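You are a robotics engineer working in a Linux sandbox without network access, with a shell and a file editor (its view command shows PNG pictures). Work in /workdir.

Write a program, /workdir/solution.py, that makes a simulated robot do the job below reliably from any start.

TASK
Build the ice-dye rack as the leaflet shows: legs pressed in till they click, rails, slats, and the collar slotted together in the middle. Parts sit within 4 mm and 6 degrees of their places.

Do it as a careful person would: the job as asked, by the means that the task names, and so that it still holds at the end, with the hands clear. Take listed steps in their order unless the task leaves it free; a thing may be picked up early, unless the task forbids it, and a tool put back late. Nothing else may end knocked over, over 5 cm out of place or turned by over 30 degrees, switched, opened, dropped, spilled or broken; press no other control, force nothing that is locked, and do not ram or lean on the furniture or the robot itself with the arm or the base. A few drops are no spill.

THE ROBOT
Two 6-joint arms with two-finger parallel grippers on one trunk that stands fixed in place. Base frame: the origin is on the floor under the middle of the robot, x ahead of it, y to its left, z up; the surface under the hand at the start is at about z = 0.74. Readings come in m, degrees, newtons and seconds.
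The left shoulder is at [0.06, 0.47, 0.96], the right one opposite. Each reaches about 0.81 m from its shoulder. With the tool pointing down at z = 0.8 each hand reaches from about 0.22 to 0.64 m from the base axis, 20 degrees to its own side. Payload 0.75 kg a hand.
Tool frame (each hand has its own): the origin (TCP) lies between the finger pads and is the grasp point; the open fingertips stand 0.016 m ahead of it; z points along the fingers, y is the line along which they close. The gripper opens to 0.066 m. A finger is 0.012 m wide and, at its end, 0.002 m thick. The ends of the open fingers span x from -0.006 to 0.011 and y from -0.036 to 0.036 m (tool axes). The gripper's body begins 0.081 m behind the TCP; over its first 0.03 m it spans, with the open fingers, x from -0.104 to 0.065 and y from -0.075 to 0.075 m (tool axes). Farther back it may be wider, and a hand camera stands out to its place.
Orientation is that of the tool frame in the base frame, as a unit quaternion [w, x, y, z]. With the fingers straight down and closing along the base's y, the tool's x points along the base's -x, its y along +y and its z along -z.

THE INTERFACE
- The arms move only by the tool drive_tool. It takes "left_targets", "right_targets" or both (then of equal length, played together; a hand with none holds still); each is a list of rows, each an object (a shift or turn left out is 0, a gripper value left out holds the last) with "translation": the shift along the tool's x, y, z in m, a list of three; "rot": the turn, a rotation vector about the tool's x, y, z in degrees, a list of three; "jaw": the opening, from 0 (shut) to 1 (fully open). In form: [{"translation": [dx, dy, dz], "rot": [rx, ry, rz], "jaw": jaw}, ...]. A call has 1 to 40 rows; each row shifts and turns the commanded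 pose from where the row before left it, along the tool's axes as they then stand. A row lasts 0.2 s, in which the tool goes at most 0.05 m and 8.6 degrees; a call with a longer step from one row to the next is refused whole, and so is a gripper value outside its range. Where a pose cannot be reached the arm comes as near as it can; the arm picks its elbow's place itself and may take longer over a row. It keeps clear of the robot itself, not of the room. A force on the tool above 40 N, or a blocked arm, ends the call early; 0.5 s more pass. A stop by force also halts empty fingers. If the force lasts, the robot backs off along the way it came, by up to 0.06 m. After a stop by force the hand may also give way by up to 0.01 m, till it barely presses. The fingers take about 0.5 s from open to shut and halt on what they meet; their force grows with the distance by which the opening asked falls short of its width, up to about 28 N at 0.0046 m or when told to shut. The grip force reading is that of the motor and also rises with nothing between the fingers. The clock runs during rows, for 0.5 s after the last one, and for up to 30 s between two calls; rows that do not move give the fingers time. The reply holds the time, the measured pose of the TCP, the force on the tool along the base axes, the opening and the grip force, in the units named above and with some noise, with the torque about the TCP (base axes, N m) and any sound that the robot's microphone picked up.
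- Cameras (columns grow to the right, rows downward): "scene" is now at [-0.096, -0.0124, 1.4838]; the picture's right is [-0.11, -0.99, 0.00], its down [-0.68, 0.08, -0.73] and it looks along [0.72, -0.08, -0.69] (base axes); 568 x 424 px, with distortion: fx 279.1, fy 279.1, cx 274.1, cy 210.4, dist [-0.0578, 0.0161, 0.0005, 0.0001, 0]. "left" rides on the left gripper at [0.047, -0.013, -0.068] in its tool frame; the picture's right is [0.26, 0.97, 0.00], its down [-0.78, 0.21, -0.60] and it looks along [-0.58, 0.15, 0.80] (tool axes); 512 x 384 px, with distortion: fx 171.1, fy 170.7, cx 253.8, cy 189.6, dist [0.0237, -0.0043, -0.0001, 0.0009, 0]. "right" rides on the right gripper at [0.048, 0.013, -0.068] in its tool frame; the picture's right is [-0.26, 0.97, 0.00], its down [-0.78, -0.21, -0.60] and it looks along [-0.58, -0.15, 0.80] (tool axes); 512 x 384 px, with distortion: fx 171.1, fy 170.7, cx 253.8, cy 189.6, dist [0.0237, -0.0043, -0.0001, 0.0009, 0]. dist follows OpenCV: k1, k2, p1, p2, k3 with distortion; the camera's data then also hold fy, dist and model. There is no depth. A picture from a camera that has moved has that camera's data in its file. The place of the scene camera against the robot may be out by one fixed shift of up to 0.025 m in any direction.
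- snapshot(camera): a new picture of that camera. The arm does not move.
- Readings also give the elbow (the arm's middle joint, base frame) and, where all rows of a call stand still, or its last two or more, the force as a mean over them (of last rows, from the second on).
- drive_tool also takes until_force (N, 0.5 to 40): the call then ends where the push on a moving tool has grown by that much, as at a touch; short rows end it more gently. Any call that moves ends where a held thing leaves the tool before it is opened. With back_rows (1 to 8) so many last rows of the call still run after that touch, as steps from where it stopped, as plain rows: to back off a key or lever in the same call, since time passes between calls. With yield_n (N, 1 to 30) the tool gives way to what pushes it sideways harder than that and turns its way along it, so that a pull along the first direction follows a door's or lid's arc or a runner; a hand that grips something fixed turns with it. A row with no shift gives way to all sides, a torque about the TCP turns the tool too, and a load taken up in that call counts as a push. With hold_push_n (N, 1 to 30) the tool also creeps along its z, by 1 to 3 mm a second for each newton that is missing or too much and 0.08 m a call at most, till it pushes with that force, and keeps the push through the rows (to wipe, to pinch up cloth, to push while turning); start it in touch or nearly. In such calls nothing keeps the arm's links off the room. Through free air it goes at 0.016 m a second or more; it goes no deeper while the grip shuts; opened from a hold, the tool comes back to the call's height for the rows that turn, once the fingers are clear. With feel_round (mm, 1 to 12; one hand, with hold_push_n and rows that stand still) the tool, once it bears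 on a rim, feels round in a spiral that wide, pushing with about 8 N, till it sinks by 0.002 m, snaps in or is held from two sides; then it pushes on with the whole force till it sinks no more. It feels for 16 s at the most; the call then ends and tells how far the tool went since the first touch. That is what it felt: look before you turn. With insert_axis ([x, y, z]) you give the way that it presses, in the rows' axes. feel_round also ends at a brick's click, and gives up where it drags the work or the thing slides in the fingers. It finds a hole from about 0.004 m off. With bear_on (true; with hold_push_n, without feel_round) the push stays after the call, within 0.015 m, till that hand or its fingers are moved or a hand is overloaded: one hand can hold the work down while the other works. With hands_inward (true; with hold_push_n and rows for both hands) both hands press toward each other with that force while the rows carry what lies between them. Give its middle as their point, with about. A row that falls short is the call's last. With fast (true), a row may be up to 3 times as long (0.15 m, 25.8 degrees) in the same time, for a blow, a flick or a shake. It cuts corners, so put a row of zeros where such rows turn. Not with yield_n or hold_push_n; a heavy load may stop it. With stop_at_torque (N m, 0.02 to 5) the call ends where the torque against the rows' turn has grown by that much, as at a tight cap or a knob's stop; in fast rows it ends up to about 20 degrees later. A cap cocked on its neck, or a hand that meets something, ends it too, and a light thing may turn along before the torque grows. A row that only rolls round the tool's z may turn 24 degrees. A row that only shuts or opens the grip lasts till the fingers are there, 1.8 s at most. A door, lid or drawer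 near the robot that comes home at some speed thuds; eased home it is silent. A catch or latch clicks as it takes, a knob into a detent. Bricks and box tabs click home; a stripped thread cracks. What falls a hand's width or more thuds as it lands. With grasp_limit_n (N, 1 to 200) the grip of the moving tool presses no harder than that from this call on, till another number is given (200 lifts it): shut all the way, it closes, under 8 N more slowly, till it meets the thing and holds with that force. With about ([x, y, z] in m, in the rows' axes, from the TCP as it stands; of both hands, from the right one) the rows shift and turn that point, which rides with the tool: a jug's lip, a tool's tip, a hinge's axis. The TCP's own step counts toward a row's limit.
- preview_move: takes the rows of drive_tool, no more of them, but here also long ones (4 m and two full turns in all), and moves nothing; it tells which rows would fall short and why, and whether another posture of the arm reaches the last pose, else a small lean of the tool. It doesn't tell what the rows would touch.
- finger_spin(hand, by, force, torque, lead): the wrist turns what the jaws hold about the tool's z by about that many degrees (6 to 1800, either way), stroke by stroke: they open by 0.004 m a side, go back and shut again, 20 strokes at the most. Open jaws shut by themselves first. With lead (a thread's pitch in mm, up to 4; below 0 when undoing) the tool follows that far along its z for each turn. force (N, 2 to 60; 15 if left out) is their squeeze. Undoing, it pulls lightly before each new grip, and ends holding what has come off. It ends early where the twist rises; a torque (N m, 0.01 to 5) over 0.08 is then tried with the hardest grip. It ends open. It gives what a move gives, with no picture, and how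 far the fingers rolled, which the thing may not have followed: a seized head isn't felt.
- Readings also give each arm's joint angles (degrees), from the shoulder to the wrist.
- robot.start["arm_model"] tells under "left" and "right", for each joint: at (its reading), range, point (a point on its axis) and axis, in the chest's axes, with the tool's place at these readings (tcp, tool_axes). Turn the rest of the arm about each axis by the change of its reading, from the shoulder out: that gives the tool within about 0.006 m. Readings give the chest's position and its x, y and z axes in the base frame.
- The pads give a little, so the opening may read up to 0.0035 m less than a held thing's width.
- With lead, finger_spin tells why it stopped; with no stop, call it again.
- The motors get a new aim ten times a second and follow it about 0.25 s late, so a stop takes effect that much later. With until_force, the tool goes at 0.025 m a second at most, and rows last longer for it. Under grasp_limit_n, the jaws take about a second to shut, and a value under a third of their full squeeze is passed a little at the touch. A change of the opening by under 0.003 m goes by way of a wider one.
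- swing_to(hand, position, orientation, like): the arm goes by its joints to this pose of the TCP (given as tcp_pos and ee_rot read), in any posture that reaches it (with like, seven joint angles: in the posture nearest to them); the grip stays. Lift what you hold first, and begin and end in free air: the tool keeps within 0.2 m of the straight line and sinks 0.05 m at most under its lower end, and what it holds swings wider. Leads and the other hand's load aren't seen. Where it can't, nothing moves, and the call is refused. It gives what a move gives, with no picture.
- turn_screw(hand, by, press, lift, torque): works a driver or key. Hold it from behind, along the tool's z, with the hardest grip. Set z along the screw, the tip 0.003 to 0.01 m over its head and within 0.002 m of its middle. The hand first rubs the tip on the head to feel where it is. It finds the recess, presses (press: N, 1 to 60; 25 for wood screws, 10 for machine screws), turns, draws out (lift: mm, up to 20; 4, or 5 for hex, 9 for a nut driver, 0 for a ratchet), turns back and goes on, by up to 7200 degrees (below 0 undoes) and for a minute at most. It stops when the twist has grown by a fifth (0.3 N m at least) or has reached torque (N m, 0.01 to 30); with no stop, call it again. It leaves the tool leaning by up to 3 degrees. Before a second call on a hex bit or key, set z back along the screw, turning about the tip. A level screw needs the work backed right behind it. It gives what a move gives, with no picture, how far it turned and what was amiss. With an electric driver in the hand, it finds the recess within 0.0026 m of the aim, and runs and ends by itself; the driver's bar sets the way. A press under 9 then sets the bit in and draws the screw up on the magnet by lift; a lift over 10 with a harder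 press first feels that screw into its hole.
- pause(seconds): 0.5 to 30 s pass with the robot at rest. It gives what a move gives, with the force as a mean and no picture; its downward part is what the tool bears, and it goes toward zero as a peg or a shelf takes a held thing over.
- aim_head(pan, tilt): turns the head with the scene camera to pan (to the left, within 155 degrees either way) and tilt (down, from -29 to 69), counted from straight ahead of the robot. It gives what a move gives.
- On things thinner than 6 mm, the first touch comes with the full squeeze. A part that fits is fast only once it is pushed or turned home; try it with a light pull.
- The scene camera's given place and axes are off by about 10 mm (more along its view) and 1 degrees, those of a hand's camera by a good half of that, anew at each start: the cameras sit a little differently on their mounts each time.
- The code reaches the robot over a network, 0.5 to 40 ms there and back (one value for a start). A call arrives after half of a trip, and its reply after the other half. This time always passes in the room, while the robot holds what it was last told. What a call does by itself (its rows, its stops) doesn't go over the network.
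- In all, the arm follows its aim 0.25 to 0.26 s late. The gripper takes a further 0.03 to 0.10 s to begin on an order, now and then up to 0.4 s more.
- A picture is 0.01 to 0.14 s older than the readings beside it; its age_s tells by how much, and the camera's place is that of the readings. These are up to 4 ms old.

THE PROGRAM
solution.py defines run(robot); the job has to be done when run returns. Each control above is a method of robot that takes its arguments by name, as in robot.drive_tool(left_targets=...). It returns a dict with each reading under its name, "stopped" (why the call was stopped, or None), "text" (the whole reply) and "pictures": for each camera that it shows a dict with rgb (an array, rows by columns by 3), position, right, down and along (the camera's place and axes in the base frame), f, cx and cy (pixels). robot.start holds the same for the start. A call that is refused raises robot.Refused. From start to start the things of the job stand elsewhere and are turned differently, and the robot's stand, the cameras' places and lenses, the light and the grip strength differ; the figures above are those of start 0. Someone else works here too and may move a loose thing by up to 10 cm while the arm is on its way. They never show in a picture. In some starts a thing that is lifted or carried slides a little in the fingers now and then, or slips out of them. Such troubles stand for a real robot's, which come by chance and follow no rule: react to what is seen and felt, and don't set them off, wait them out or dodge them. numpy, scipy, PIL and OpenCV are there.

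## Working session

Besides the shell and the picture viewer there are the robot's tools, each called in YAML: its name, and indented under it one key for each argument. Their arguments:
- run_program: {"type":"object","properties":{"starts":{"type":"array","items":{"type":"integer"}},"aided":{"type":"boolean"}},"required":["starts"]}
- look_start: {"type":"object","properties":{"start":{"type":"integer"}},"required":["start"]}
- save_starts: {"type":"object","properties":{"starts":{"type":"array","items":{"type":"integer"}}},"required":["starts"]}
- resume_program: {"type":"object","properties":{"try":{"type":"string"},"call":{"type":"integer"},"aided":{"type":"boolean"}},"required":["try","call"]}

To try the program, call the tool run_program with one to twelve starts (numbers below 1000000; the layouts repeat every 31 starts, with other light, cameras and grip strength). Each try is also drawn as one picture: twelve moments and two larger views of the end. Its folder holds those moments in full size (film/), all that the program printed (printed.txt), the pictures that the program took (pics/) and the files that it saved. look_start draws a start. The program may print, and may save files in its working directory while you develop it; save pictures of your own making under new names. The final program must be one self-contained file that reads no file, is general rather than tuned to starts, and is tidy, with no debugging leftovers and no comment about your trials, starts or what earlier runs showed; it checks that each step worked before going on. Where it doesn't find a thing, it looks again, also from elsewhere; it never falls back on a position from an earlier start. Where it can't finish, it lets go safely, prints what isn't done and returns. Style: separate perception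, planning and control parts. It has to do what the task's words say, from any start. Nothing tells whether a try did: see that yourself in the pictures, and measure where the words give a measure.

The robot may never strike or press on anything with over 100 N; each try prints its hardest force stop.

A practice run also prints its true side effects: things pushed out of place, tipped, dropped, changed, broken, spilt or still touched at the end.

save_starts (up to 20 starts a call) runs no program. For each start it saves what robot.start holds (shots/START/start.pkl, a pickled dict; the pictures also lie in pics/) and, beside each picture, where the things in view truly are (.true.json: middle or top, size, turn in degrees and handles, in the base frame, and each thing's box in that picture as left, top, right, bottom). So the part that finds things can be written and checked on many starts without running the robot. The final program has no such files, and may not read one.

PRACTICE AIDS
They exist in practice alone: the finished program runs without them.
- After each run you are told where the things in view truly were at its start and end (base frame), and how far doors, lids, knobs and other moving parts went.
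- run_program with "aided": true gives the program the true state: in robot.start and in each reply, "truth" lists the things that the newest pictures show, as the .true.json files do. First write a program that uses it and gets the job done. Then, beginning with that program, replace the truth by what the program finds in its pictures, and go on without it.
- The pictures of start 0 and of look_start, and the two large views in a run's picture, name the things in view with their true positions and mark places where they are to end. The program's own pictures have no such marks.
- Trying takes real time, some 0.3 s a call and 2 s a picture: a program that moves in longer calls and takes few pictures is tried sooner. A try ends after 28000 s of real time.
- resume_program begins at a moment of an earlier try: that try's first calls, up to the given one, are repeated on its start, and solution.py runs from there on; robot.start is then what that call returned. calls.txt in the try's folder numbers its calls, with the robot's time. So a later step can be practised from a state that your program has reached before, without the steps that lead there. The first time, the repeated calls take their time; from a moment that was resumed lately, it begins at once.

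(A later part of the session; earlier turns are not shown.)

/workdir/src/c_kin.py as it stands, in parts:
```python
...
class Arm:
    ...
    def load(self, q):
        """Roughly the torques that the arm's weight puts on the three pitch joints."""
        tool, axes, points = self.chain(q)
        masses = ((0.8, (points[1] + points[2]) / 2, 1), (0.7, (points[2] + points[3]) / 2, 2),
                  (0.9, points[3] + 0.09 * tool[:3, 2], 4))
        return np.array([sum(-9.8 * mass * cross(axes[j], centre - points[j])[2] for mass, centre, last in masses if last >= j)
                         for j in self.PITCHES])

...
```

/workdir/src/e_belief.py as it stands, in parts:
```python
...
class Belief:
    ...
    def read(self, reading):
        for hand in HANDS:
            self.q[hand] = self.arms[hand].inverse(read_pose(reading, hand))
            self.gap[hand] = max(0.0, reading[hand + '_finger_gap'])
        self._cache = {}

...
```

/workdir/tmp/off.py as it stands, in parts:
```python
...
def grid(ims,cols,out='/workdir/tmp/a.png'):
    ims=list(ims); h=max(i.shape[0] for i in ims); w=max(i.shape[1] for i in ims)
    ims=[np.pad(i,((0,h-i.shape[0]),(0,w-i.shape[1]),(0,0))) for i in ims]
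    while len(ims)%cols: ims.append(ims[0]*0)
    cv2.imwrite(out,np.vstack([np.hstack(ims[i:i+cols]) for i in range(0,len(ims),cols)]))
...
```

```bash
cd /workdir && cat src/e_belief.py src/f_sight.py
```

```text
# ======================================================================================
# Perception, part 2: one Kalman filter over the cameras, the arms and the parts
# ======================================================================================
class Part:
    """A thing on the table. Its pose is kept relative to its parent: None (the room), a hand, or the pan."""

    def __init__(self, kind, rows):
        self.kind, self.shape, self.rows = kind, SHAPES[kind], rows
        self.parent = self.local = None
        self.lost = True
        self.sure = False
        self.seat = None


class Belief:
    """The estimated errors of the scene camera and both arms, the parts' poses, and their joint covariance."""

    def __init__(self, start):
        self.arms = {hand: Arm(start, hand) for hand in HANDS}
        self.rows = {'scene': slice(0, 6), 'left': slice(6, 36), 'right': slice(36, 66)}
        self.errors = np.zeros(66)
        kinds = [kind for kind, count in COUNTS.items() for _ in range(count)]
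        self.parts = [Part(kind, slice(66 + 6 * i, 72 + 6 * i)) for i, kind in enumerate(kinds)]
        self.board, self.pan = self.parts[:2]
        doubt = np.r_[np.full(3, 15 * MM), np.full(3, 1.0 * DEG), Arm.DOUBT, Arm.DOUBT, np.zeros(6 * len(kinds))]
        self.P = np.diag(doubt ** 2)
        self.q, self.gap, self.seen_at = {}, {}, {}
        self.read(start)

    def read(self, reading):
        for hand in HANDS:
            self.q[hand] = self.arms[hand].inverse(read_pose(reading, hand))
            self.gap[hand] = max(0.0, reading[hand + '_finger_gap'])
        self._cache = {}

    def error(self, hand):
        return self.errors[self.rows[hand]]

    def pose(self, thing):
        return self.locate(thing)[0]

    def locate(self, thing):
        """The pose of a hand or a part, and the Jacobian from the filter's state to its nudge."""
        if thing not in self._cache:
            T, J = np.eye(4), np.zeros((6, len(self.P)))
            if thing in HANDS:
                T, J[:, self.rows[thing]] = self.arms[thing].true_pose(self.q[thing], self.error(thing))
            elif thing is not None:
                T, J = self._child(thing.parent, thing.local, thing.rows)
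            self._cache[thing] = T, J
        return self._cache[thing]

    def _child(self, parent, local, rows):
        base, J = self.locate(parent)
        T = base @ local
        J = lever(T[:3, 3] - base[:3, 3]) @ J
        J[:, rows] += both(base[:3, :3])
        return T, J

    def camera(self, name, given):
        if name == 'scene':
            return self._child(None, nudged(given, self.errors[self.rows[name]]), self.rows[name])
        end = self.rows[name].stop
        return self._child(name, nudged(self.arms[name].mount, self.error(name)[Arm.MOUNT]), slice(end - 6, end))

    def relative(self, located, origin):
        """The pose of one located thing and the Jacobian of its nudge as seen from another."""
        (T, J), (base, J_base) = located, origin
        return T, J - lever(T[:3, 3] - base[:3, 3]) @ J_base

    def doubt(self, thing, origin):
        """The covariance of thing's pose relative to origin, in the room's axes."""
        J = self.relative(self.locate(thing), self.locate(origin))[1]
        return J @ self.P @ J.T

    def loosen(self, part, covariance):
        """Adds doubt, given in the room's axes, to a part's pose."""
        turn = both(self.pose(part.parent)[:3, :3])
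        self.P[part.rows, part.rows] += turn.T @ covariance @ turn

    def age(self, hand):
        """The arm's local error is only as well known as the posture is near that of the last picture."""
        keep = math.exp(-norm(self.q[hand] - self.seen_at.get(hand, self.q[hand])) / (30 * DEG))
        self.seen_at[hand] = self.q[hand]
        rows = np.arange(len(self.P))[self.rows[hand]][Arm.SLACK]
        self.errors[rows] *= keep
        self.P[rows] *= keep
        self.P[:, rows] *= keep
        self.P[rows, rows] += (1 - keep ** 2 + 0.04) * Arm.DOUBT[Arm.SLACK] ** 2
        self._cache = {}

    def put(self, part, T, covariance, parent=None):
        """Starts a part afresh at a pose in its parent's frame."""
        part.parent, part.local = parent, T
        self.P[part.rows] = self.P[:, part.rows] = 0
        self.P[part.rows, part.rows] = covariance
        self._cache = {}

    def attach(self, part, parent):
        """From now on the part rides with parent."""
        origin = self.locate(parent)
        T, J = self.relative(self.locate(part), origin)
        F = np.eye(len(self.P))
        F[part.rows] = both(origin[0][:3, :3]).T @ J
        self.P = F @ self.P @ F.T
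        part.parent, part.local = parent, inv(origin[0]) @ T
        self._cache = {}

    def shift(self, part, T):
        """Moves a part's estimate to T and leaves its covariance."""
        part.local = inv(self.pose(part.parent)) @ T
        self._cache = {}

    def fuse(self, predict, measured, information, pull=np.zeros(6)):
        """Iterated update by a measured pose. predict() gives the expected pose and its Jacobian."""
        total = np.zeros(len(self.P))
        for _ in range(3):
            expected, H = predict()
            cross_covariance = self.P @ H.T
            gain = cross_covariance @ np.linalg.inv(np.eye(6) + information @ H @ cross_covariance)
            step = gain @ (information @ (difference(measured, expected) + H @ total) + pull) - total
            total += step
            self._correct(step)
            if np.abs(step).max() < 0.003:
                break
        self.P -= gain @ information @ cross_covariance.T
        self.P = (self.P + self.P.T) / 2

    def _correct(self, step):
        self.errors += step[:len(self.errors)]
        for part in self.parts:
            if part.local is not None:
                part.local = nudged(part.local, step[part.rows])
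        self._cache = {}

    def pin(self, thing, origin, T, information):
        """Fuses the knowledge that thing lies at T in origin's frame; information is in origin's axes."""
        def predict():
            base = self.locate(origin)
            placed, J = self.relative(self.locate(thing), base)
            return inv(base[0]) @ placed, both(base[0][:3, :3]).T @ J

        self.fuse(predict, T, information)

    def save(self):
        return self.errors.copy(), self.P.copy(), [dict(vars(part)) for part in self.parts]

    def restore(self, saved):
        self.errors, self.P, self._cache = saved[0].copy(), saved[1].copy(), {}
        for part, fields in zip(self.parts, saved[2]):
            vars(part).update(fields)

    def of_kind(self, kind):
        return [part for part in self.parts if part.kind == kind]

    def placed(self, *without):
        """(shape, pose) of every part that has a pose."""
        return [(part.shape, self.pose(part)) for part in self.parts if part.local is not None and part not in without]


# ======================================================================================
# Perception, part 3: matching the models to a picture, and finding parts afresh
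# ======================================================================================
QUARTER_X, QUARTER_Y = rot(EX * math.pi / 2), rot(EY * math.pi / 2)
RESTING = {
    'leg': [np.eye(3), QUARTER_Y, QUARTER_Y.T],
    'slat': [np.eye(3)],
    'rail': [np.eye(3), QUARTER_X, QUARTER_X.T, QUARTER_X @ QUARTER_X],
    'long wall': [np.eye(3), QUARTER_X, QUARTER_X.T, QUARTER_X @ QUARTER_X],
    'short wall': [np.eye(3), QUARTER_X, QUARTER_X.T, QUARTER_X @ QUARTER_X],
    'pan': [np.eye(3)],
    'board': [np.eye(3)]}
PASS_MARK = {'green': 0.55, 'blue': 0.55, 'orange': 0.55, 'white': 0.55, 'dark': 0.55, 'plain': 0.4, 'grey': 0.35}


class Match:
    """A shape fitted to a picture's edges, starting from the pose T with covariance S."""

    def __init__(self, view, shape, T, S, blockers=(), covered=True):
        self.view, self.shape, self.covered = view, shape, covered
        self.blockers = view.in_front(shape, T, blockers)
        self.pose, self.score, self.good = T, 0.0, False
        edges = self._edges(T)
        self.seen, self.size = edges.rim.sum() / max(edges.possible, 1), edges.weight.clip(0, 1)[edges.rim].sum()
        if self.size < 12:
            return
        root, total = square_root(S), np.zeros(6)
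        motion = image_motion(view.picture, view.camera, apply(view.inward @ T, edges.local), T[:3, 3])
        blur = math.sqrt(np.mean((np.einsum('ni,nij->nj', edges.normal, motion) @ root) ** 2) * 6)
        if blur > 1.6:
            total = best_overlay([edges], [motion], root, view.rng)
            edges = None
        for reach in (4, 3, 2, 2):
            self.pose = nudged(T, total)
            edges = edges or self._edges(self.pose)
            if edges.count < 10:
                return
            step, moved = self._refine(edges, reach if blur > 0.8 else 2, root, total)
            total, edges = total + step, None
            if moved < 0.35:
                break
        self.pose = nudged(T, total)
        self.surprise = norm(np.linalg.lstsq(root, total, rcond=1e-4)[0])
        self.good = self.score > PASS_MARK[shape.colour] and self.balance > 0.3

    def _edges(self, T):
        return Edges(self.view.picture, self.shape, self.view.inward @ T, self.blockers,
                     self.view.cover if self.covered else None)

    def _refine(self, edges, reach, root, total):
        """Robust least squares for a nudge and a swelling of the outline; returns the nudge and its size in pixels."""
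        offsets, quality = edges.search(reach)
        arms = edges.local @ self.pose[:3, :3].T
        pull = edges.gradient(apply(self.view.inward @ self.pose, edges.local)) @ self.view.camera[:3, :3].T
        J = np.c_[pull, cross(arms, pull), edges.rim]
        prior = np.zeros((7, 7))
        prior[:6, :6], prior[6, 6] = root @ root.T, 0.2 ** 2
        start, step = np.r_[total, 0], np.zeros(7)
        trust = edges.weight * quality / 0.5 ** 2 / max(1.0, edges.weight.sum() / 150)
        for width in (reach * 0.8, reach * 0.5, 0.8, 0.6):
            weight = trust / (1 + ((offsets - J @ step) / width) ** 2) ** 2
            information = J.T @ (J * weight[:, None])
            step = np.linalg.solve(np.eye(7) + prior @ information, prior @ (J.T @ (weight * offsets)) - start)
        rest = offsets - J @ step
        gradient = J.T @ (weight * rest) + information[:, 6] * step[6]
        share = information[:6, 6] / (information[6, 6] + 1 / prior[6, 6])
        self.information = information[:6, :6] - np.outer(share, information[6, :6])
        self.pull = gradient[:6] - share * gradient[6]
        hits = (np.abs(rest) < 0.9) * ramp(quality, 0.1, 0.35)
        worth = edges.weight.clip(0, 1) * np.where(edges.rim, 1, 0.3 if self.shape.colour != 'plain' else 0.7)
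        self.score = float(hits @ worth / (worth.sum() + 3))
        ways = edges.normal[edges.rim] * np.sqrt(worth[edges.rim])[:, None]
        met, every = ways.T @ (ways * hits[edges.rim, None]) + 2 * np.eye(2), ways.T @ ways + 2 * np.eye(2)
        self.balance = float(np.linalg.eigvals(np.linalg.solve(every, met)).real.min())
        return step[:6], float(np.abs(J[:, :6] @ step[:6]).max())


class View:
    """One picture, taken by the camera called name, at work on the belief."""

    def __init__(self, belief, name, data):
        self.belief, self.name, self.picture = belief, name, Picture(data)
        self.rng = np.random.default_rng(int(self.picture.rgb[::40, ::40].sum()))
        self.matches = {}
        self._aim()
        if name in HANDS:
            belief.age(name)
            self._fit_fingers()
        self._mask_robot()

    def _located(self):
        return self.belief.camera(self.name, self.picture.given)

    def _aim(self):
        self.camera = self._located()[0]
        self.inward = inv(self.camera)

    def _expect(self, thing):
        T, J = self.belief.relative(self.belief.locate(thing), self._located())
        return T, J @ self.belief.P @ J.T

    def _fuse(self, thing, T, information, pull, floor):
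        """Takes in a measured pose of thing; floor is the covariance that no picture gets below."""
        turn = both(self.camera[:3, :3]).T
        soften = np.linalg.inv(np.eye(6) + information @ floor)

        def predict():
            camera = self._located()
            placed, J = self.belief.relative(self.belief.locate(thing), camera)
            return inv(camera[0]) @ placed, both(camera[0][:3, :3]).T @ J

        self.belief.fuse(predict, self.inward @ T, turn @ soften @ information @ turn.T, turn @ soften @ pull)
        self._aim()

    def _accept(self, thing, match):
        reach = norm(match.pose[:3, 3] - self.camera[:3, 3])
        floor = spread(2.0, 0.3) if match.shape.colour == 'grey' else spread(0.12 + 0.8 * reach, 0.1)
        self._fuse(thing, match.pose, match.information, match.pull, floor)

    def _fit_fingers(self):
        """The open fingers' outline tells how the camera sits on the hand."""
        self._aim()
        T, S = self._expect(self.name)
        if self.belief.gap[self.name] > 0.025 and np.trace(S[:3, :3]) > (0.25 * MM) ** 2:
            for _ in range(3):
                match = Match(self, make_fingers(round(self.belief.gap[self.name] / MM, 1)), T, S, covered=False)
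                if match.good and match.score > 0.7:
                    return self._accept(self.name, match)

    def _mask_robot(self):
        """cover masks what the robot may hide; busy adds the other hand's fingers, which hide things only behind them."""
        belief, picture = self.belief, self.picture
        cover, busy = np.zeros((2, picture.height, picture.width), np.uint8)
        cube = np.array(list(itertools.product((-1, 1), repeat=3)))
        self.hands = []
        for hand in HANDS:
            tool, gap = belief.pose(hand), round(belief.gap[hand] / MM)
            if hand == self.name:
                for hull in make_fingers(gap).hulls:
                    picture.paint(cover, apply(self.inward @ tool, hull))
                continue
            self.hands.append((make_gripper(gap), tool))
            blur = min(0.02, 1.5 * math.sqrt(np.trace(self._expect(hand)[1][:3, :3]) / 3))
            for hull in make_gripper(gap).hulls:
                picture.paint(busy, apply(self.inward, (apply(tool, hull)[:, None] + cube * blur).reshape(-1, 3)))
            joints = belief.arms[hand].chain(belief.q[hand] + belief.error(hand)[Arm.OFFSETS])[2]
            for a, b in ((joints[1] - EZ * 0.12, joints[1]), joints[1:3], joints[2:4]):
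                picture.paint(cover, apply(self.inward, np.vstack([a + cube * (0.035 + blur), b + cube * (0.035 + blur)])))
        self.cover = cv2.dilate(cover, np.ones((7, 7), np.uint8)) > 0
        self.busy = self.cover | (busy > 0)

    def in_front(self, shape, T, others):
        """Those of the others, in the camera's frame, that may hide a part of the shape at T."""
        eye, near = self.camera[:3, 3], []
        reach = norm(T[:3, 3] - eye)
        for other, placed in others:
            along = np.clip((placed[:3, 3] - eye) @ (T[:3, 3] - eye) / reach ** 2, 0, 1)
            if norm(eye + along * (T[:3, 3] - eye) - placed[:3, 3]) < other.radius + shape.radius:
                near.append((other, self.inward @ placed))
        return near

    def _blockers(self, part):
        belief = self.belief
        return self.hands + [(p.shape, belief.pose(p)) for p in belief.parts
                             if p is not part and p is not belief.board and not p.lost]

    def _near(self, part):
        point = apply(self.inward, self.belief.pose(part)[:3, 3])
        return self.name == 'scene' or (norm(point) < 0.32 + part.shape.radius and point[2] > -part.shape.radius)

    def align(self):
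        """While a hand's camera is still far off, lays all known parts onto the picture together."""
        belief = self.belief
        parts = [p for p in belief.parts[1:] if not p.lost and p.parent not in HANDS and self._near(p)]
        for _ in range(2):
            T, S = self._expect(belief.pan)
            sets = [(Edges(self.picture, p.shape, self.inward @ belief.pose(p), cover=self.busy), belief.pose(p)) for p in parts]
            sets = [(edges, placed) for edges, placed in sets if edges.rim.sum() > 12]
            if not sets:
                return
            motions = [image_motion(self.picture, self.camera, apply(self.inward @ placed, edges.local), T[:3, 3])
                       for edges, placed in sets]
            S = S - 0.9 * belief.P[belief.pan.rows, belief.pan.rows] if self.name == 'scene' else S
            if np.median((np.concatenate(motions) @ square_root(S)).std(2)) * math.sqrt(6) < 4:
                return
            found = nudged(T, best_overlay([edges for edges, _ in sets], motions, square_root(S), self.rng, 5000))
            self._fuse(belief.pan, found, np.linalg.inv(0.12 * S + spread(1, 0.3)), np.zeros(6), np.zeros((6, 6)))

    def track(self, parts):
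        """Refits known parts. One that should show but doesn't is looked for close by, and else counts as lost."""
        belief = self.belief
        for part in parts:
            if part.local is None or not self._near(part):
                continue
            T, S = self._expect(part)
            match = Match(self, part.shape, T, S, self._blockers(part))
            if match.size < 12:
                continue
            fixed = part is belief.board
            if not fixed and (not match.good or match.surprise > 5.5):
                moved = self._wander(part)
                wider = Match(self, part.shape, T, S + moved, self._blockers(part))
                if wider.good and wider.score > match.score + 0.1 * match.good:
                    belief.loosen(part, moved)
                    match = wider
            self.matches[part] = match
            close = self.name != 'scene' and norm(T[:3, 3] - self.camera[:3, 3]) < 0.2 + part.shape.radius
            if match.good:
                self._accept(part, match)
                part.lost = False
                part.sure |= close and match.seen > 0.5 and match.score > 0.7
            elif match.seen > 0.45 and not fixed and (close or match.score < 0.3):
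                part.lost, part.sure = True, False

    def _wander(self, part):
        """How far a part may have been jogged."""
        if part is self.belief.pan:
            return spread(np.array([8, 8, 0.1]), np.array([0.02, 0.02, 3]))
        R = self.belief.pose(part)[:3, :3]
        return spread(6, np.array([5, 5, 0.1]), R) if part.kind == 'leg' else spread(np.array([8, 5, 4]), 4, R)

    def detect(self, kind):
        """Looks for the lost parts of a kind anywhere in the picture."""
        belief, tried = self.belief, []
        while any(part.lost for part in belief.of_kind(kind)):
            best = None
            for centre, yaw in self._seeds(kind, tried):
                tried.append(centre)
                matches = [self._try(kind, T) for T in self._postures(kind, centre, yaw)]
                best = max((m for m in matches if m.good and m.seen > 0.55 and self._fits_in(m)),
                           key=lambda m: m.rank, default=None)
                if best:
                    break
            if best is None:
                return
            lost = [part for part in belief.of_kind(kind) if part.lost]
            part = min(lost, key=lambda p: 0.15 if p.local is None else norm(belief.pose(p)[:3, 3] - best.pose[:3, 3]))
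            belief.put(part, best.start, best.doubt)
            self._accept(part, best)
            part.lost, part.sure, part.seat, self.matches[part] = False, False, None, best

    def _try(self, kind, T):
        heading = rot(EZ * yaw_of(T))
        if kind in ('board', 'pan'):
            doubt = spread(np.array([10, 10, 0.3]), np.array([0.03, 0.03, 2.5]))
        elif kind == 'leg' and T[2, 2] > 0.9:
            doubt = spread(np.array([7, 7, 5]), np.array([0.7, 0.7, 0.1]))
        elif kind == 'leg':
            doubt = spread(np.array([4, 7, 8]), np.array([12, 5, 0.1]), T[:3, :3])
        else:
            doubt = spread(np.array([10, 7, 5]), np.array([4, 2.5, 4]), heading)
        J = lever(T[:3, 3] - self.camera[:3, 3]) @ self._located()[1]
        match = Match(self, SHAPES[kind], T, doubt + J @ self.belief.P @ J.T, self._blockers(None))
        match.start, match.doubt = T, doubt
        match.rank = match.score * min(match.size, 60) ** 0.2 + 0.04 * (T[2, 2] > 0.9)
        return match

    def _fits_in(self, match):
        """Whether a new find leaves room for what is known already."""
        return match.score > PASS_MARK[match.shape.colour] + 0.08 and all(
            distance(match.shape, match.pose, p.shape, self.belief.pose(p)) > -3.5 * MM
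            for p in self.belief.parts if not p.lost and p.shape is match.shape)

    def _postures(self, kind, centre, yaw):
        """The ways in which a part may rest where the line of sight through centre meets its support."""
        eye, belief = self.camera[:3, 3], self.belief
        supports = [BOARD_TOP if kind in ('board', 'pan') else BOARD_TOP - 2 * MM]
        for part in belief.parts:
            if part.seat is not None and not part.lost and part.kind in ('rail', 'slat', 'long wall'):
                top = belief.pose(part)[2, 3] + part.shape.half[2]
                spot = eye + (centre - eye) * (top + 0.01 - eye[2]) / (centre[2] - eye[2])
                if norm(spot[:2] - belief.pose(belief.pan)[:2, 3]) < 0.15 and min(abs(top - z) for z in supports) > 0.01:
                    supports.append(top)
        for support, R in itertools.product(supports, RESTING[kind]):
            height = support + np.abs(R[2]) @ SHAPES[kind].half * (kind != 'board')
            yield pose(eye + (centre - eye) * (height - eye[2]) / (centre[2] - eye[2]), rot(EZ * yaw) @ R)

    def _evidence(self, kind):
        """For each pixel, how much it looks like a part of that kind that isn't accounted for yet."""
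        picture, belief, colour = self.picture, self.belief, SHAPES[kind].colour
        taken = self.busy.astype(np.uint8)
        if colour in picture.maps:
            evidence = picture.maps[colour]
        elif colour == 'plain':
            evidence = picture.level
        else:
            size = 2 * round(picture.focal[0] * 0.016 / max(0.06, self.camera[2, 3] - BOARD_TOP)) + 3
            hat = cv2.morphologyEx(picture.level, cv2.MORPH_BLACKHAT if colour == 'dark' else cv2.MORPH_TOPHAT,
                                   np.ones((size, size), np.uint8))
            evidence = ramp(hat, 0.35, 0.8) if colour == 'dark' else ramp(hat, 0.04, 0.25)
            evidence = evidence * (picture.neutral if colour == 'white' else 1 - picture.maps['blue'])
        if kind not in ('board', 'pan'):
            for part in belief.parts:
                if not part.lost:
                    hulls = part.shape.hulls
                    for hull in hulls[-1:] if part is belief.board else hulls[:-1] if part is belief.pan else hulls:
                        picture.paint(taken, apply(self.inward @ belief.pose(part), hull))
        return evidence.astype(np.float32), cv2.dilate(taken, np.ones((3, 3), np.uint8)) == 0

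    def _seeds(self, kind, tried):
        """Places and headings at which a view from above shows a bar of the part's size, best first."""
        evidence, free = self._evidence(kind)
        large = kind in ('board', 'pan')
        cell, level = (0.005 if large else 0.003), (BOARD_TOP if kind == 'board' else BOARD_TOP + 0.013)
        xs, ys = np.arange(0.15, 0.85, cell), np.arange(-0.75, 0.75, cell)
        grid = np.stack(np.broadcast_arrays(xs[None], ys[:, None], level), -1)
        points = apply(self.inward, grid)
        uv = self.picture.project(points)
        valid = self.picture.inside(uv) & (points[..., 2] > 0.03) & (sample(free.astype(np.float32), uv) > 0.5)
        if self.name != 'scene':
            valid &= np.linalg.norm(points, axis=2) < (0.6 if large else 0.42)
        top, valid = sample(evidence, uv) * valid, valid.astype(np.float32)
        best, heading = np.zeros(top.shape, np.float32), np.zeros(top.shape)
        for yaw in np.arange(-12, 13, 3) * DEG if kind == 'board' else np.arange(0, 180, 15 if kind == 'leg' else 5) * DEG:
            inner, outer = bar_kernels(kind, round(yaw, 4), cell)
            means = [cv2.filter2D(top, -1, k, borderType=cv2.BORDER_CONSTANT) for k in (inner, outer)]
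            if large:
                shown = [cv2.filter2D(valid, -1, k, borderType=cv2.BORDER_CONSTANT) for k in (inner, outer)]
                response = (means[0] / (shown[0] + 1e-3) - means[1] / (shown[1] + 1e-3)) * shown[0] * (np.minimum(*shown) > 0.4)
            else:
                response = means[0] - 0.7 * means[1]
            heading[response > best] = yaw
            best = np.maximum(best, response)
        if kind != 'board' and not self.belief.board.lost:
            on_board = apply(inv(self.belief.pose(self.belief.board)), grid)
            best *= (np.abs(on_board[..., :2]) < ((0.17, 0.4) if large else (0.32, 0.62))).all(2)
        for centre in tried:
            best[np.linalg.norm(grid - centre, axis=2) < 0.012] = 0
        for _ in range(7):
            index = np.unravel_index(best.argmax(), best.shape)
            if best[index] < (0.03 if large else 0.16):
                return
            yield grid[index], heading[index]
            offset = (grid - grid[index]) @ rot(EZ * heading[index])
            best[(np.abs(offset[..., 0]) < 0.6 * SHAPES[kind].half.max()) & (np.abs(offset[..., 1]) < 0.016)] = 0


@functools.lru_cache(maxsize=None)
def bar_kernels(kind, yaw, cell):
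    """Averaging kernels for the inside of a part seen from above and for a band around it."""
    length, width, band = {'board': (170, 410, 20), 'pan': (135, 100, 15), 'leg': (26, 8, 10), 'slat': (90, 6, 10)}.get(
        kind, (SHAPES[kind].half[0] / MM, 12, 0))
    steps = np.arange(-1.0, 1.001, 1 / math.ceil(math.hypot(length + 20, width + 20) * MM / cell))
    x, y = np.meshgrid(*[steps * (len(steps) // 2) * cell / MM] * 2)
    along, across = np.abs(x * math.cos(yaw) + y * math.sin(yaw)), np.abs(y * math.cos(yaw) - x * math.sin(yaw))
    outside = np.maximum(along - length, across - width)
    inner = ramp(outside, 1.5, -1.5) * (outside > -max(20, 2 * band))
    outer = (outside > 3) & (along < length + max(band, 12) + 3) & (across < width + band + 3 * (band > 0))
    return [(k / k.sum()).astype(np.float32) for k in (inner, outer)]
```

```bash
cd /workdir && cat tmp/off.py src/xlib2.py tmp/e3.py tmp/t11.py; head -c 2500 tmp/table.txt
```

```text
import os; os.environ['OMP_NUM_THREADS']=os.environ['OPENBLAS_NUM_THREADS']='1'
import resource; resource.setrlimit(resource.RLIMIT_DATA,(1400<<20,1400<<20))
import sys,pickle,json,time,glob
for f in sorted(glob.glob('/workdir/src/[a-w]_*.py')): exec(compile(open(f).read(),f,'exec'))
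np.set_printoptions(precision=2,suppress=True,linewidth=200)
KIND={'drip pan':'pan','notched rail':'rail','rack slat':'slat','rack leg':'leg','long collar wall':'long wall','short collar wall':'short wall'}
def draw(pic,items,flip=True,scale=2,box=None,gamma=1.0):
    im=cv2.resize((255*(pic.rgb/255)**gamma).astype(np.uint8)[:,:,::-1],None,fx=scale,fy=scale,interpolation=cv2.INTER_CUBIC).copy()
    for uv,col in items:
        for u in uv: cv2.circle(im,(int(round((u[0]+0.5)*scale*16-8)),int(round((u[1]+0.5)*scale*16-8))),10,col,-1,cv2.LINE_AA,4)
    if box: im=im[box[1]*scale:box[3]*scale,box[0]*scale:box[2]*scale]
    return im[::-1,::-1].copy() if flip else im
def grid(ims,cols,out='/workdir/tmp/a.png'):
    ims=list(ims); h=max(i.shape[0] for i in ims); w=max(i.shape[1] for i in ims)
    ims=[np.pad(i,((0,h-i.shape[0]),(0,w-i.shape[1]),(0,0))) for i in ims]
    while len(ims)%cols: ims.append(ims[0]*0)
    cv2.imwrite(out,np.vstack([np.hstack(ims[i:i+cols]) for i in range(0,len(ims),cols)]))
def overlay(v,scale=2,box=None,gamma=1.0):
    it=[]
    for p in v.belief.parts:
        if p.local is None: continue
        e=Edges(v.picture,p.shape,v.inward@v.belief.pose(p),v.in_front(p.shape,v.belief.pose(p),v._blockers(p)),v.cover,spacing=3)
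        m=v.matches.get(p); it.append((e.uv,(0,0,255) if p.lost else (0,255,0) if m and m.good else (0,255,255) if m else (255,255,0)))
    return draw(v.picture,it,flip=v.name!='scene',scale=scale,box=box,gamma=gamma)
def compare(b,truth):
    """errors of the belief against truth (mm), and the truth things that are missed"""
    out=[];missed=[];used=set()
    for t in truth:
        if t['name'] not in KIND: continue
        c=[(norm(b.pose(p)[:2,3]-t['centre'][:2]),i,p) for i,p in enumerate(b.parts) if p.kind==KIND[t['name']] and not p.lost and i not in used]
        if not c or min(c)[0]>0.045: missed.append((KIND[t['name']],t['centre'][:2],t['tilt'])); continue
        _,i,p=min(c); used.add(i); T=b.pose(p); tilt=math.degrees(math.acos(np.clip(T[2,2],-1,1)))
        out.append((p,(T[:3,3]-t['centre'])*1000,0 if p.kind=='slat' else tilt-t['tilt']))
    false=[(p.kind,b.pose(p)[:3,3].round(3).tolist()) for i,p in enumerate(b.parts) if i and not p.lost and i not in used]
    return out,missed,false

import pickle, time
np.set_printoptions(precision=2,suppress=True,linewidth=200)
def tool(yaw=0,pitch=0): return rot(EZ*yaw*DEG)@rot(-EY*pitch*DEG)@TOOL_DOWN
class X:
    def __init__(s,robot):
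        s.r=robot; s.last=robot.start; s.cmd={h:read_pose(s.last,h) for h in HANDS}; s.K={h:Arm(robot.start,h) for h in HANDS} if 'arm_model' in robot.start else None
        s.log=[('start',dict(robot.start))]
    def pose(s,h): return read_pose(s.last,h)
    def q(s,h): return s.K[h].inverse(s.pose(h))
    def rows(s,h,T,jaw=None,step=0.04,n=1):
        A=s.cmd[h]; d=difference(T,A); n=int(max(n,np.ceil(norm(d[:3])/step),np.ceil(norm(d[3:])/DEG/8))); rows=[]; P=A
        for i in range(n):
            N=blend(A,T,(i+1)/n); D=inv(P)@N; P=N
            row={'translation':[float(v) for v in D[:3,3]],'rot':[float(v) for v in rotvec(D[:3,:3])/DEG]}
            if jaw is not None: row['jaw']=jaw
            rows.append(row)
        s.cmd[h]=T; return rows
    def send(s,h,rows,tag=None,**kw):
        s.last=s.r.drive_tool(**{h+'_targets':rows},**kw)
        s.log.append(('move',h,s.cmd[h],tag,{k:v for k,v in s.last.items() if k!='truth'}))
        if tag:
            d=difference(s.pose(h),s.cmd[h]); print(tag,h[0],s.pose(h)[:3,3]*1000,'err',d[:3]*1000,d[3:]/DEG,s.last['stopped'] or '','F',s.last[h+'_ft_force'],'gap',s.last[h+'_finger_gap'],'t',s.last['t'])
    def go(s,h,T,jaw=None,wait=1,step=0.04,tag=None,n=1,**kw):
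        assert s.K[h].stretch(T)<0.604,s.K[h].stretch(T)
        s.send(h,s.rows(h,T,jaw,step,n)+[{}]*wait,tag,**kw)
    def snap(s,c,tag=''):
        r=s.r.snapshot(camera=c)
        s.log.append(('snap',c,tag,r['pictures'][c],{k:v for k,v in s.last.items() if k not in('truth','pictures')},r.get('truth'),dict(s.cmd)))
        return r
    def save(s): pickle.dump(s.log,open('log.pkl','wb'))
def run(robot):
    x=X(robot)
    def both_go(P,wait=2):
        n=max(int(max(np.ceil(norm(difference(P[h],x.cmd[h])[:3])/0.04),np.ceil(norm(difference(P[h],x.cmd[h])[3:])/DEG/8),1)) for h in HANDS)
        x.last=robot.drive_tool(**{h+'_targets':x.rows(h,P[h],jaw=1,n=n)+[{}]*wait for h in HANDS})
        if x.last['stopped']: print(x.last['stopped'])
    def view(h,px,py,pz,yaw,pitch):
        s=1 if h=='left' else -1
        return pose((px,s*py,pz),tool(-s*yaw,pitch))
    robot.aim_head(pan=0,tilt=50)
    both_go({h:view(h,0.34,0.40,0.98,0,0) for h in HANDS}); x.snap('scene')
    for v in((0.37,0.30,0.96,0,0),(0.50,0.30,0.94,0,20)):
        both_go({h:view(h,*v) for h in HANDS})
        for h in HANDS: x.snap(h)
    for h in('right','left'):
        both_go({h:view(h,0.44,0.08,0.94,20,15),OTHER[h]:view(OTHER[h],0.36,0.36,0.97,0,0)}); x.snap(h)
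    x.save()
exec(open('/workdir/tmp/off.py').read())
ims=[]
for s in map(int,sys.argv[1:]):
    st=pickle.load(open(f'shots/{s}/start.pkl','rb')); t=time.time()
    tr=json.load(open(glob.glob(f'shots/{s}/pics/*scene.true.json')[0])); tr=tr if isinstance(tr,list) else tr['things']
    b=Belief(st); v=View(b,'scene',st['pictures']['scene'])
    for k in COUNTS: v.detect(k)
    out,missed,false=compare(b,tr)
    print(s,'%.1fs'%(time.time()-t),'board',None if b.board.lost else b.pose(b.board)[:2,3].round(3).tolist(),' '.join('%s%.2f'%(p.kind[:2],m.score) for p,m in v.matches.items()),'\n   missed',missed,'false',false,'posture',[(p.kind,round(a)) for p,e,a in out if abs(a)>20])
    ims.append(overlay(v,2,(90,70,474,330)))
grid(ims[:6],2)
== start 0 L [0.3728, 0.1893, 0.9813] R [0.345, -0.0793, 1.0344] head [-6.4, 43.4] 16
   drip pan           [0.485, -0.026, 0.761] yaw   173 tilt   0 z [0.749, 0.773] 
   long collar wall   [0.349, -0.276, 0.769] yaw  -110 tilt   0 z [0.749, 0.789] 
   long collar wall   [0.54, -0.423, 0.767] yaw    99 tilt   4 z [0.74, 0.794] 
   notched rail       [0.367, 0.29, 0.76] yaw   -90 tilt   0 z [0.749, 0.771] 
   notched rail       [0.422, 0.29, 0.76] yaw   -90 tilt   0 z [0.749, 0.771] 
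   rack leg           [0.309, -0.143, 0.772] yaw    94 tilt   0 z [0.74, 0.805] 
   rack leg           [0.412, -0.318, 0.781] yaw   144 tilt   0 z [0.749, 0.814] 
   rack leg           [0.561, 0.151, 0.781] yaw   -79 tilt   0 z [0.749, 0.814] 
   rack leg           [0.619, 0.166, 0.781] yaw    78 tilt   0 z [0.749, 0.814] 
   rack slat          [0.306, 0.323, 0.746] yaw     0 tilt   0 z [0.74, 0.752] 
   rack slat          [0.557, 0.205, 0.761] yaw   -90 tilt   0 z [0.755, 0.767] 
   rack slat          [0.557, 0.25, 0.761] yaw   -90 tilt   0 z [0.755, 0.767] 
   rack slat          [0.569, 0.39, 0.761] yaw   -90 tilt   0 z [0.755, 0.767] 
   rack slat          [0.607, 0.301, 0.761] yaw   -98 tilt   4 z [0.749, 0.772] 
   short collar wall  [0.569, -0.274, 0.769] yaw   177 tilt   0 z [0.749, 0.789] 
   short collar wall  [0.708, -0.293, 0.749] yaw   -76 tilt 103 z [0.74, 0.759] 
== start 1 L [0.299, 0.4702, 1.037] R [0.3705, -0.2725, 0.9816] head [-14.0, 55.6] 16
   drip pan           [0.527, -0.135, 0.761] yaw   -90 tilt   0 z [0.749, 0.773] 
   long collar wall   [0.35, -0.3, 0.769] yaw    88 tilt   0 z [0.749, 0.789] 
   long collar wall   [0.468, -0.397, 0.769] yaw    -8 tilt   0 z [0.749, 0.789] 
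   notched rail       [0.359, 0.106, 0.76] yaw  -106 tilt   0 z [0.749, 0.771] 
   notched rail       [0.422, 0.14, 0.76] yaw   -90 tilt   0 z [0.749, 0.771] 
   rack leg           [0.381, -0.232, 0.781] yaw  -170 tilt   0 z [0.749, 0.814] 
   rack leg           [0.41, -0.354, 0.781] yaw    42 tilt   0 z [0.749, 0.814] 
   rack leg           [0.617, -0.532, 0.781] yaw  -179 tilt   0 z [0.749, 0.814] 
   rack leg           [0.656, -0.174, 0.781] yaw  -127 tilt   0 z [0.749, 0.814] 
   rack slat          [0.557, 0.055, 0.761] yaw   -90 tilt   0 z [0.755, 0.767] 
   rack slat          [0.557, 0.1, 0.761] yaw   -90 tilt   0 z [0.755, 0.767] 
   rack slat          [0.557, 0.145, 0.761] yaw   -90 tilt   0 z [0.755, 0.767] 
   rack slat          [0.557, 0.19, 0.761] yaw   -90 tilt   0 z [0
```

View /workdir/start0/pics/000_scene.png

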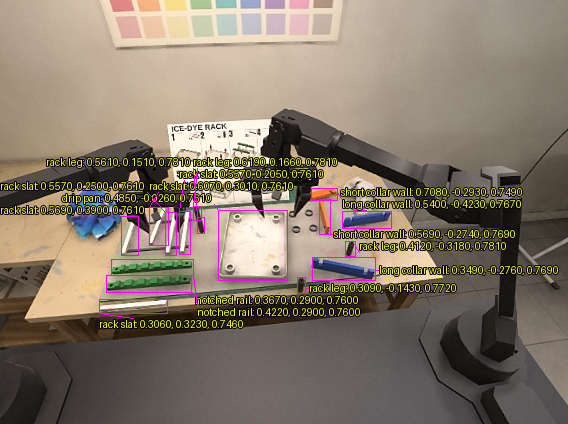

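```bash
cd /workdir && cat > tmp/t12.py <<'EOF'
exec(open('/workdir/tmp/off.py').read())
ims=[]
for s in map(int,sys.argv[1:]):
    log=pickle.load(open(f'runs/010_start{s}/log.pkl','rb'))
    for e in log[1:]:
        if e[0]=='snap' and e[1]=='scene':
            im=cv2.resize(np.array(e[3]['rgb'])[60:300,90:480,::-1].astype(np.uint8),None,fx=1.6,fy=1.6,interpolation=cv2.INTER_CUBIC); ims.append(im)
grid(ims,3)
EOF
timeout 100 python3 tmp/t12.py 31 32 33 36 39 42 44 49 50 56 57 59
```

```text
(no output)
```

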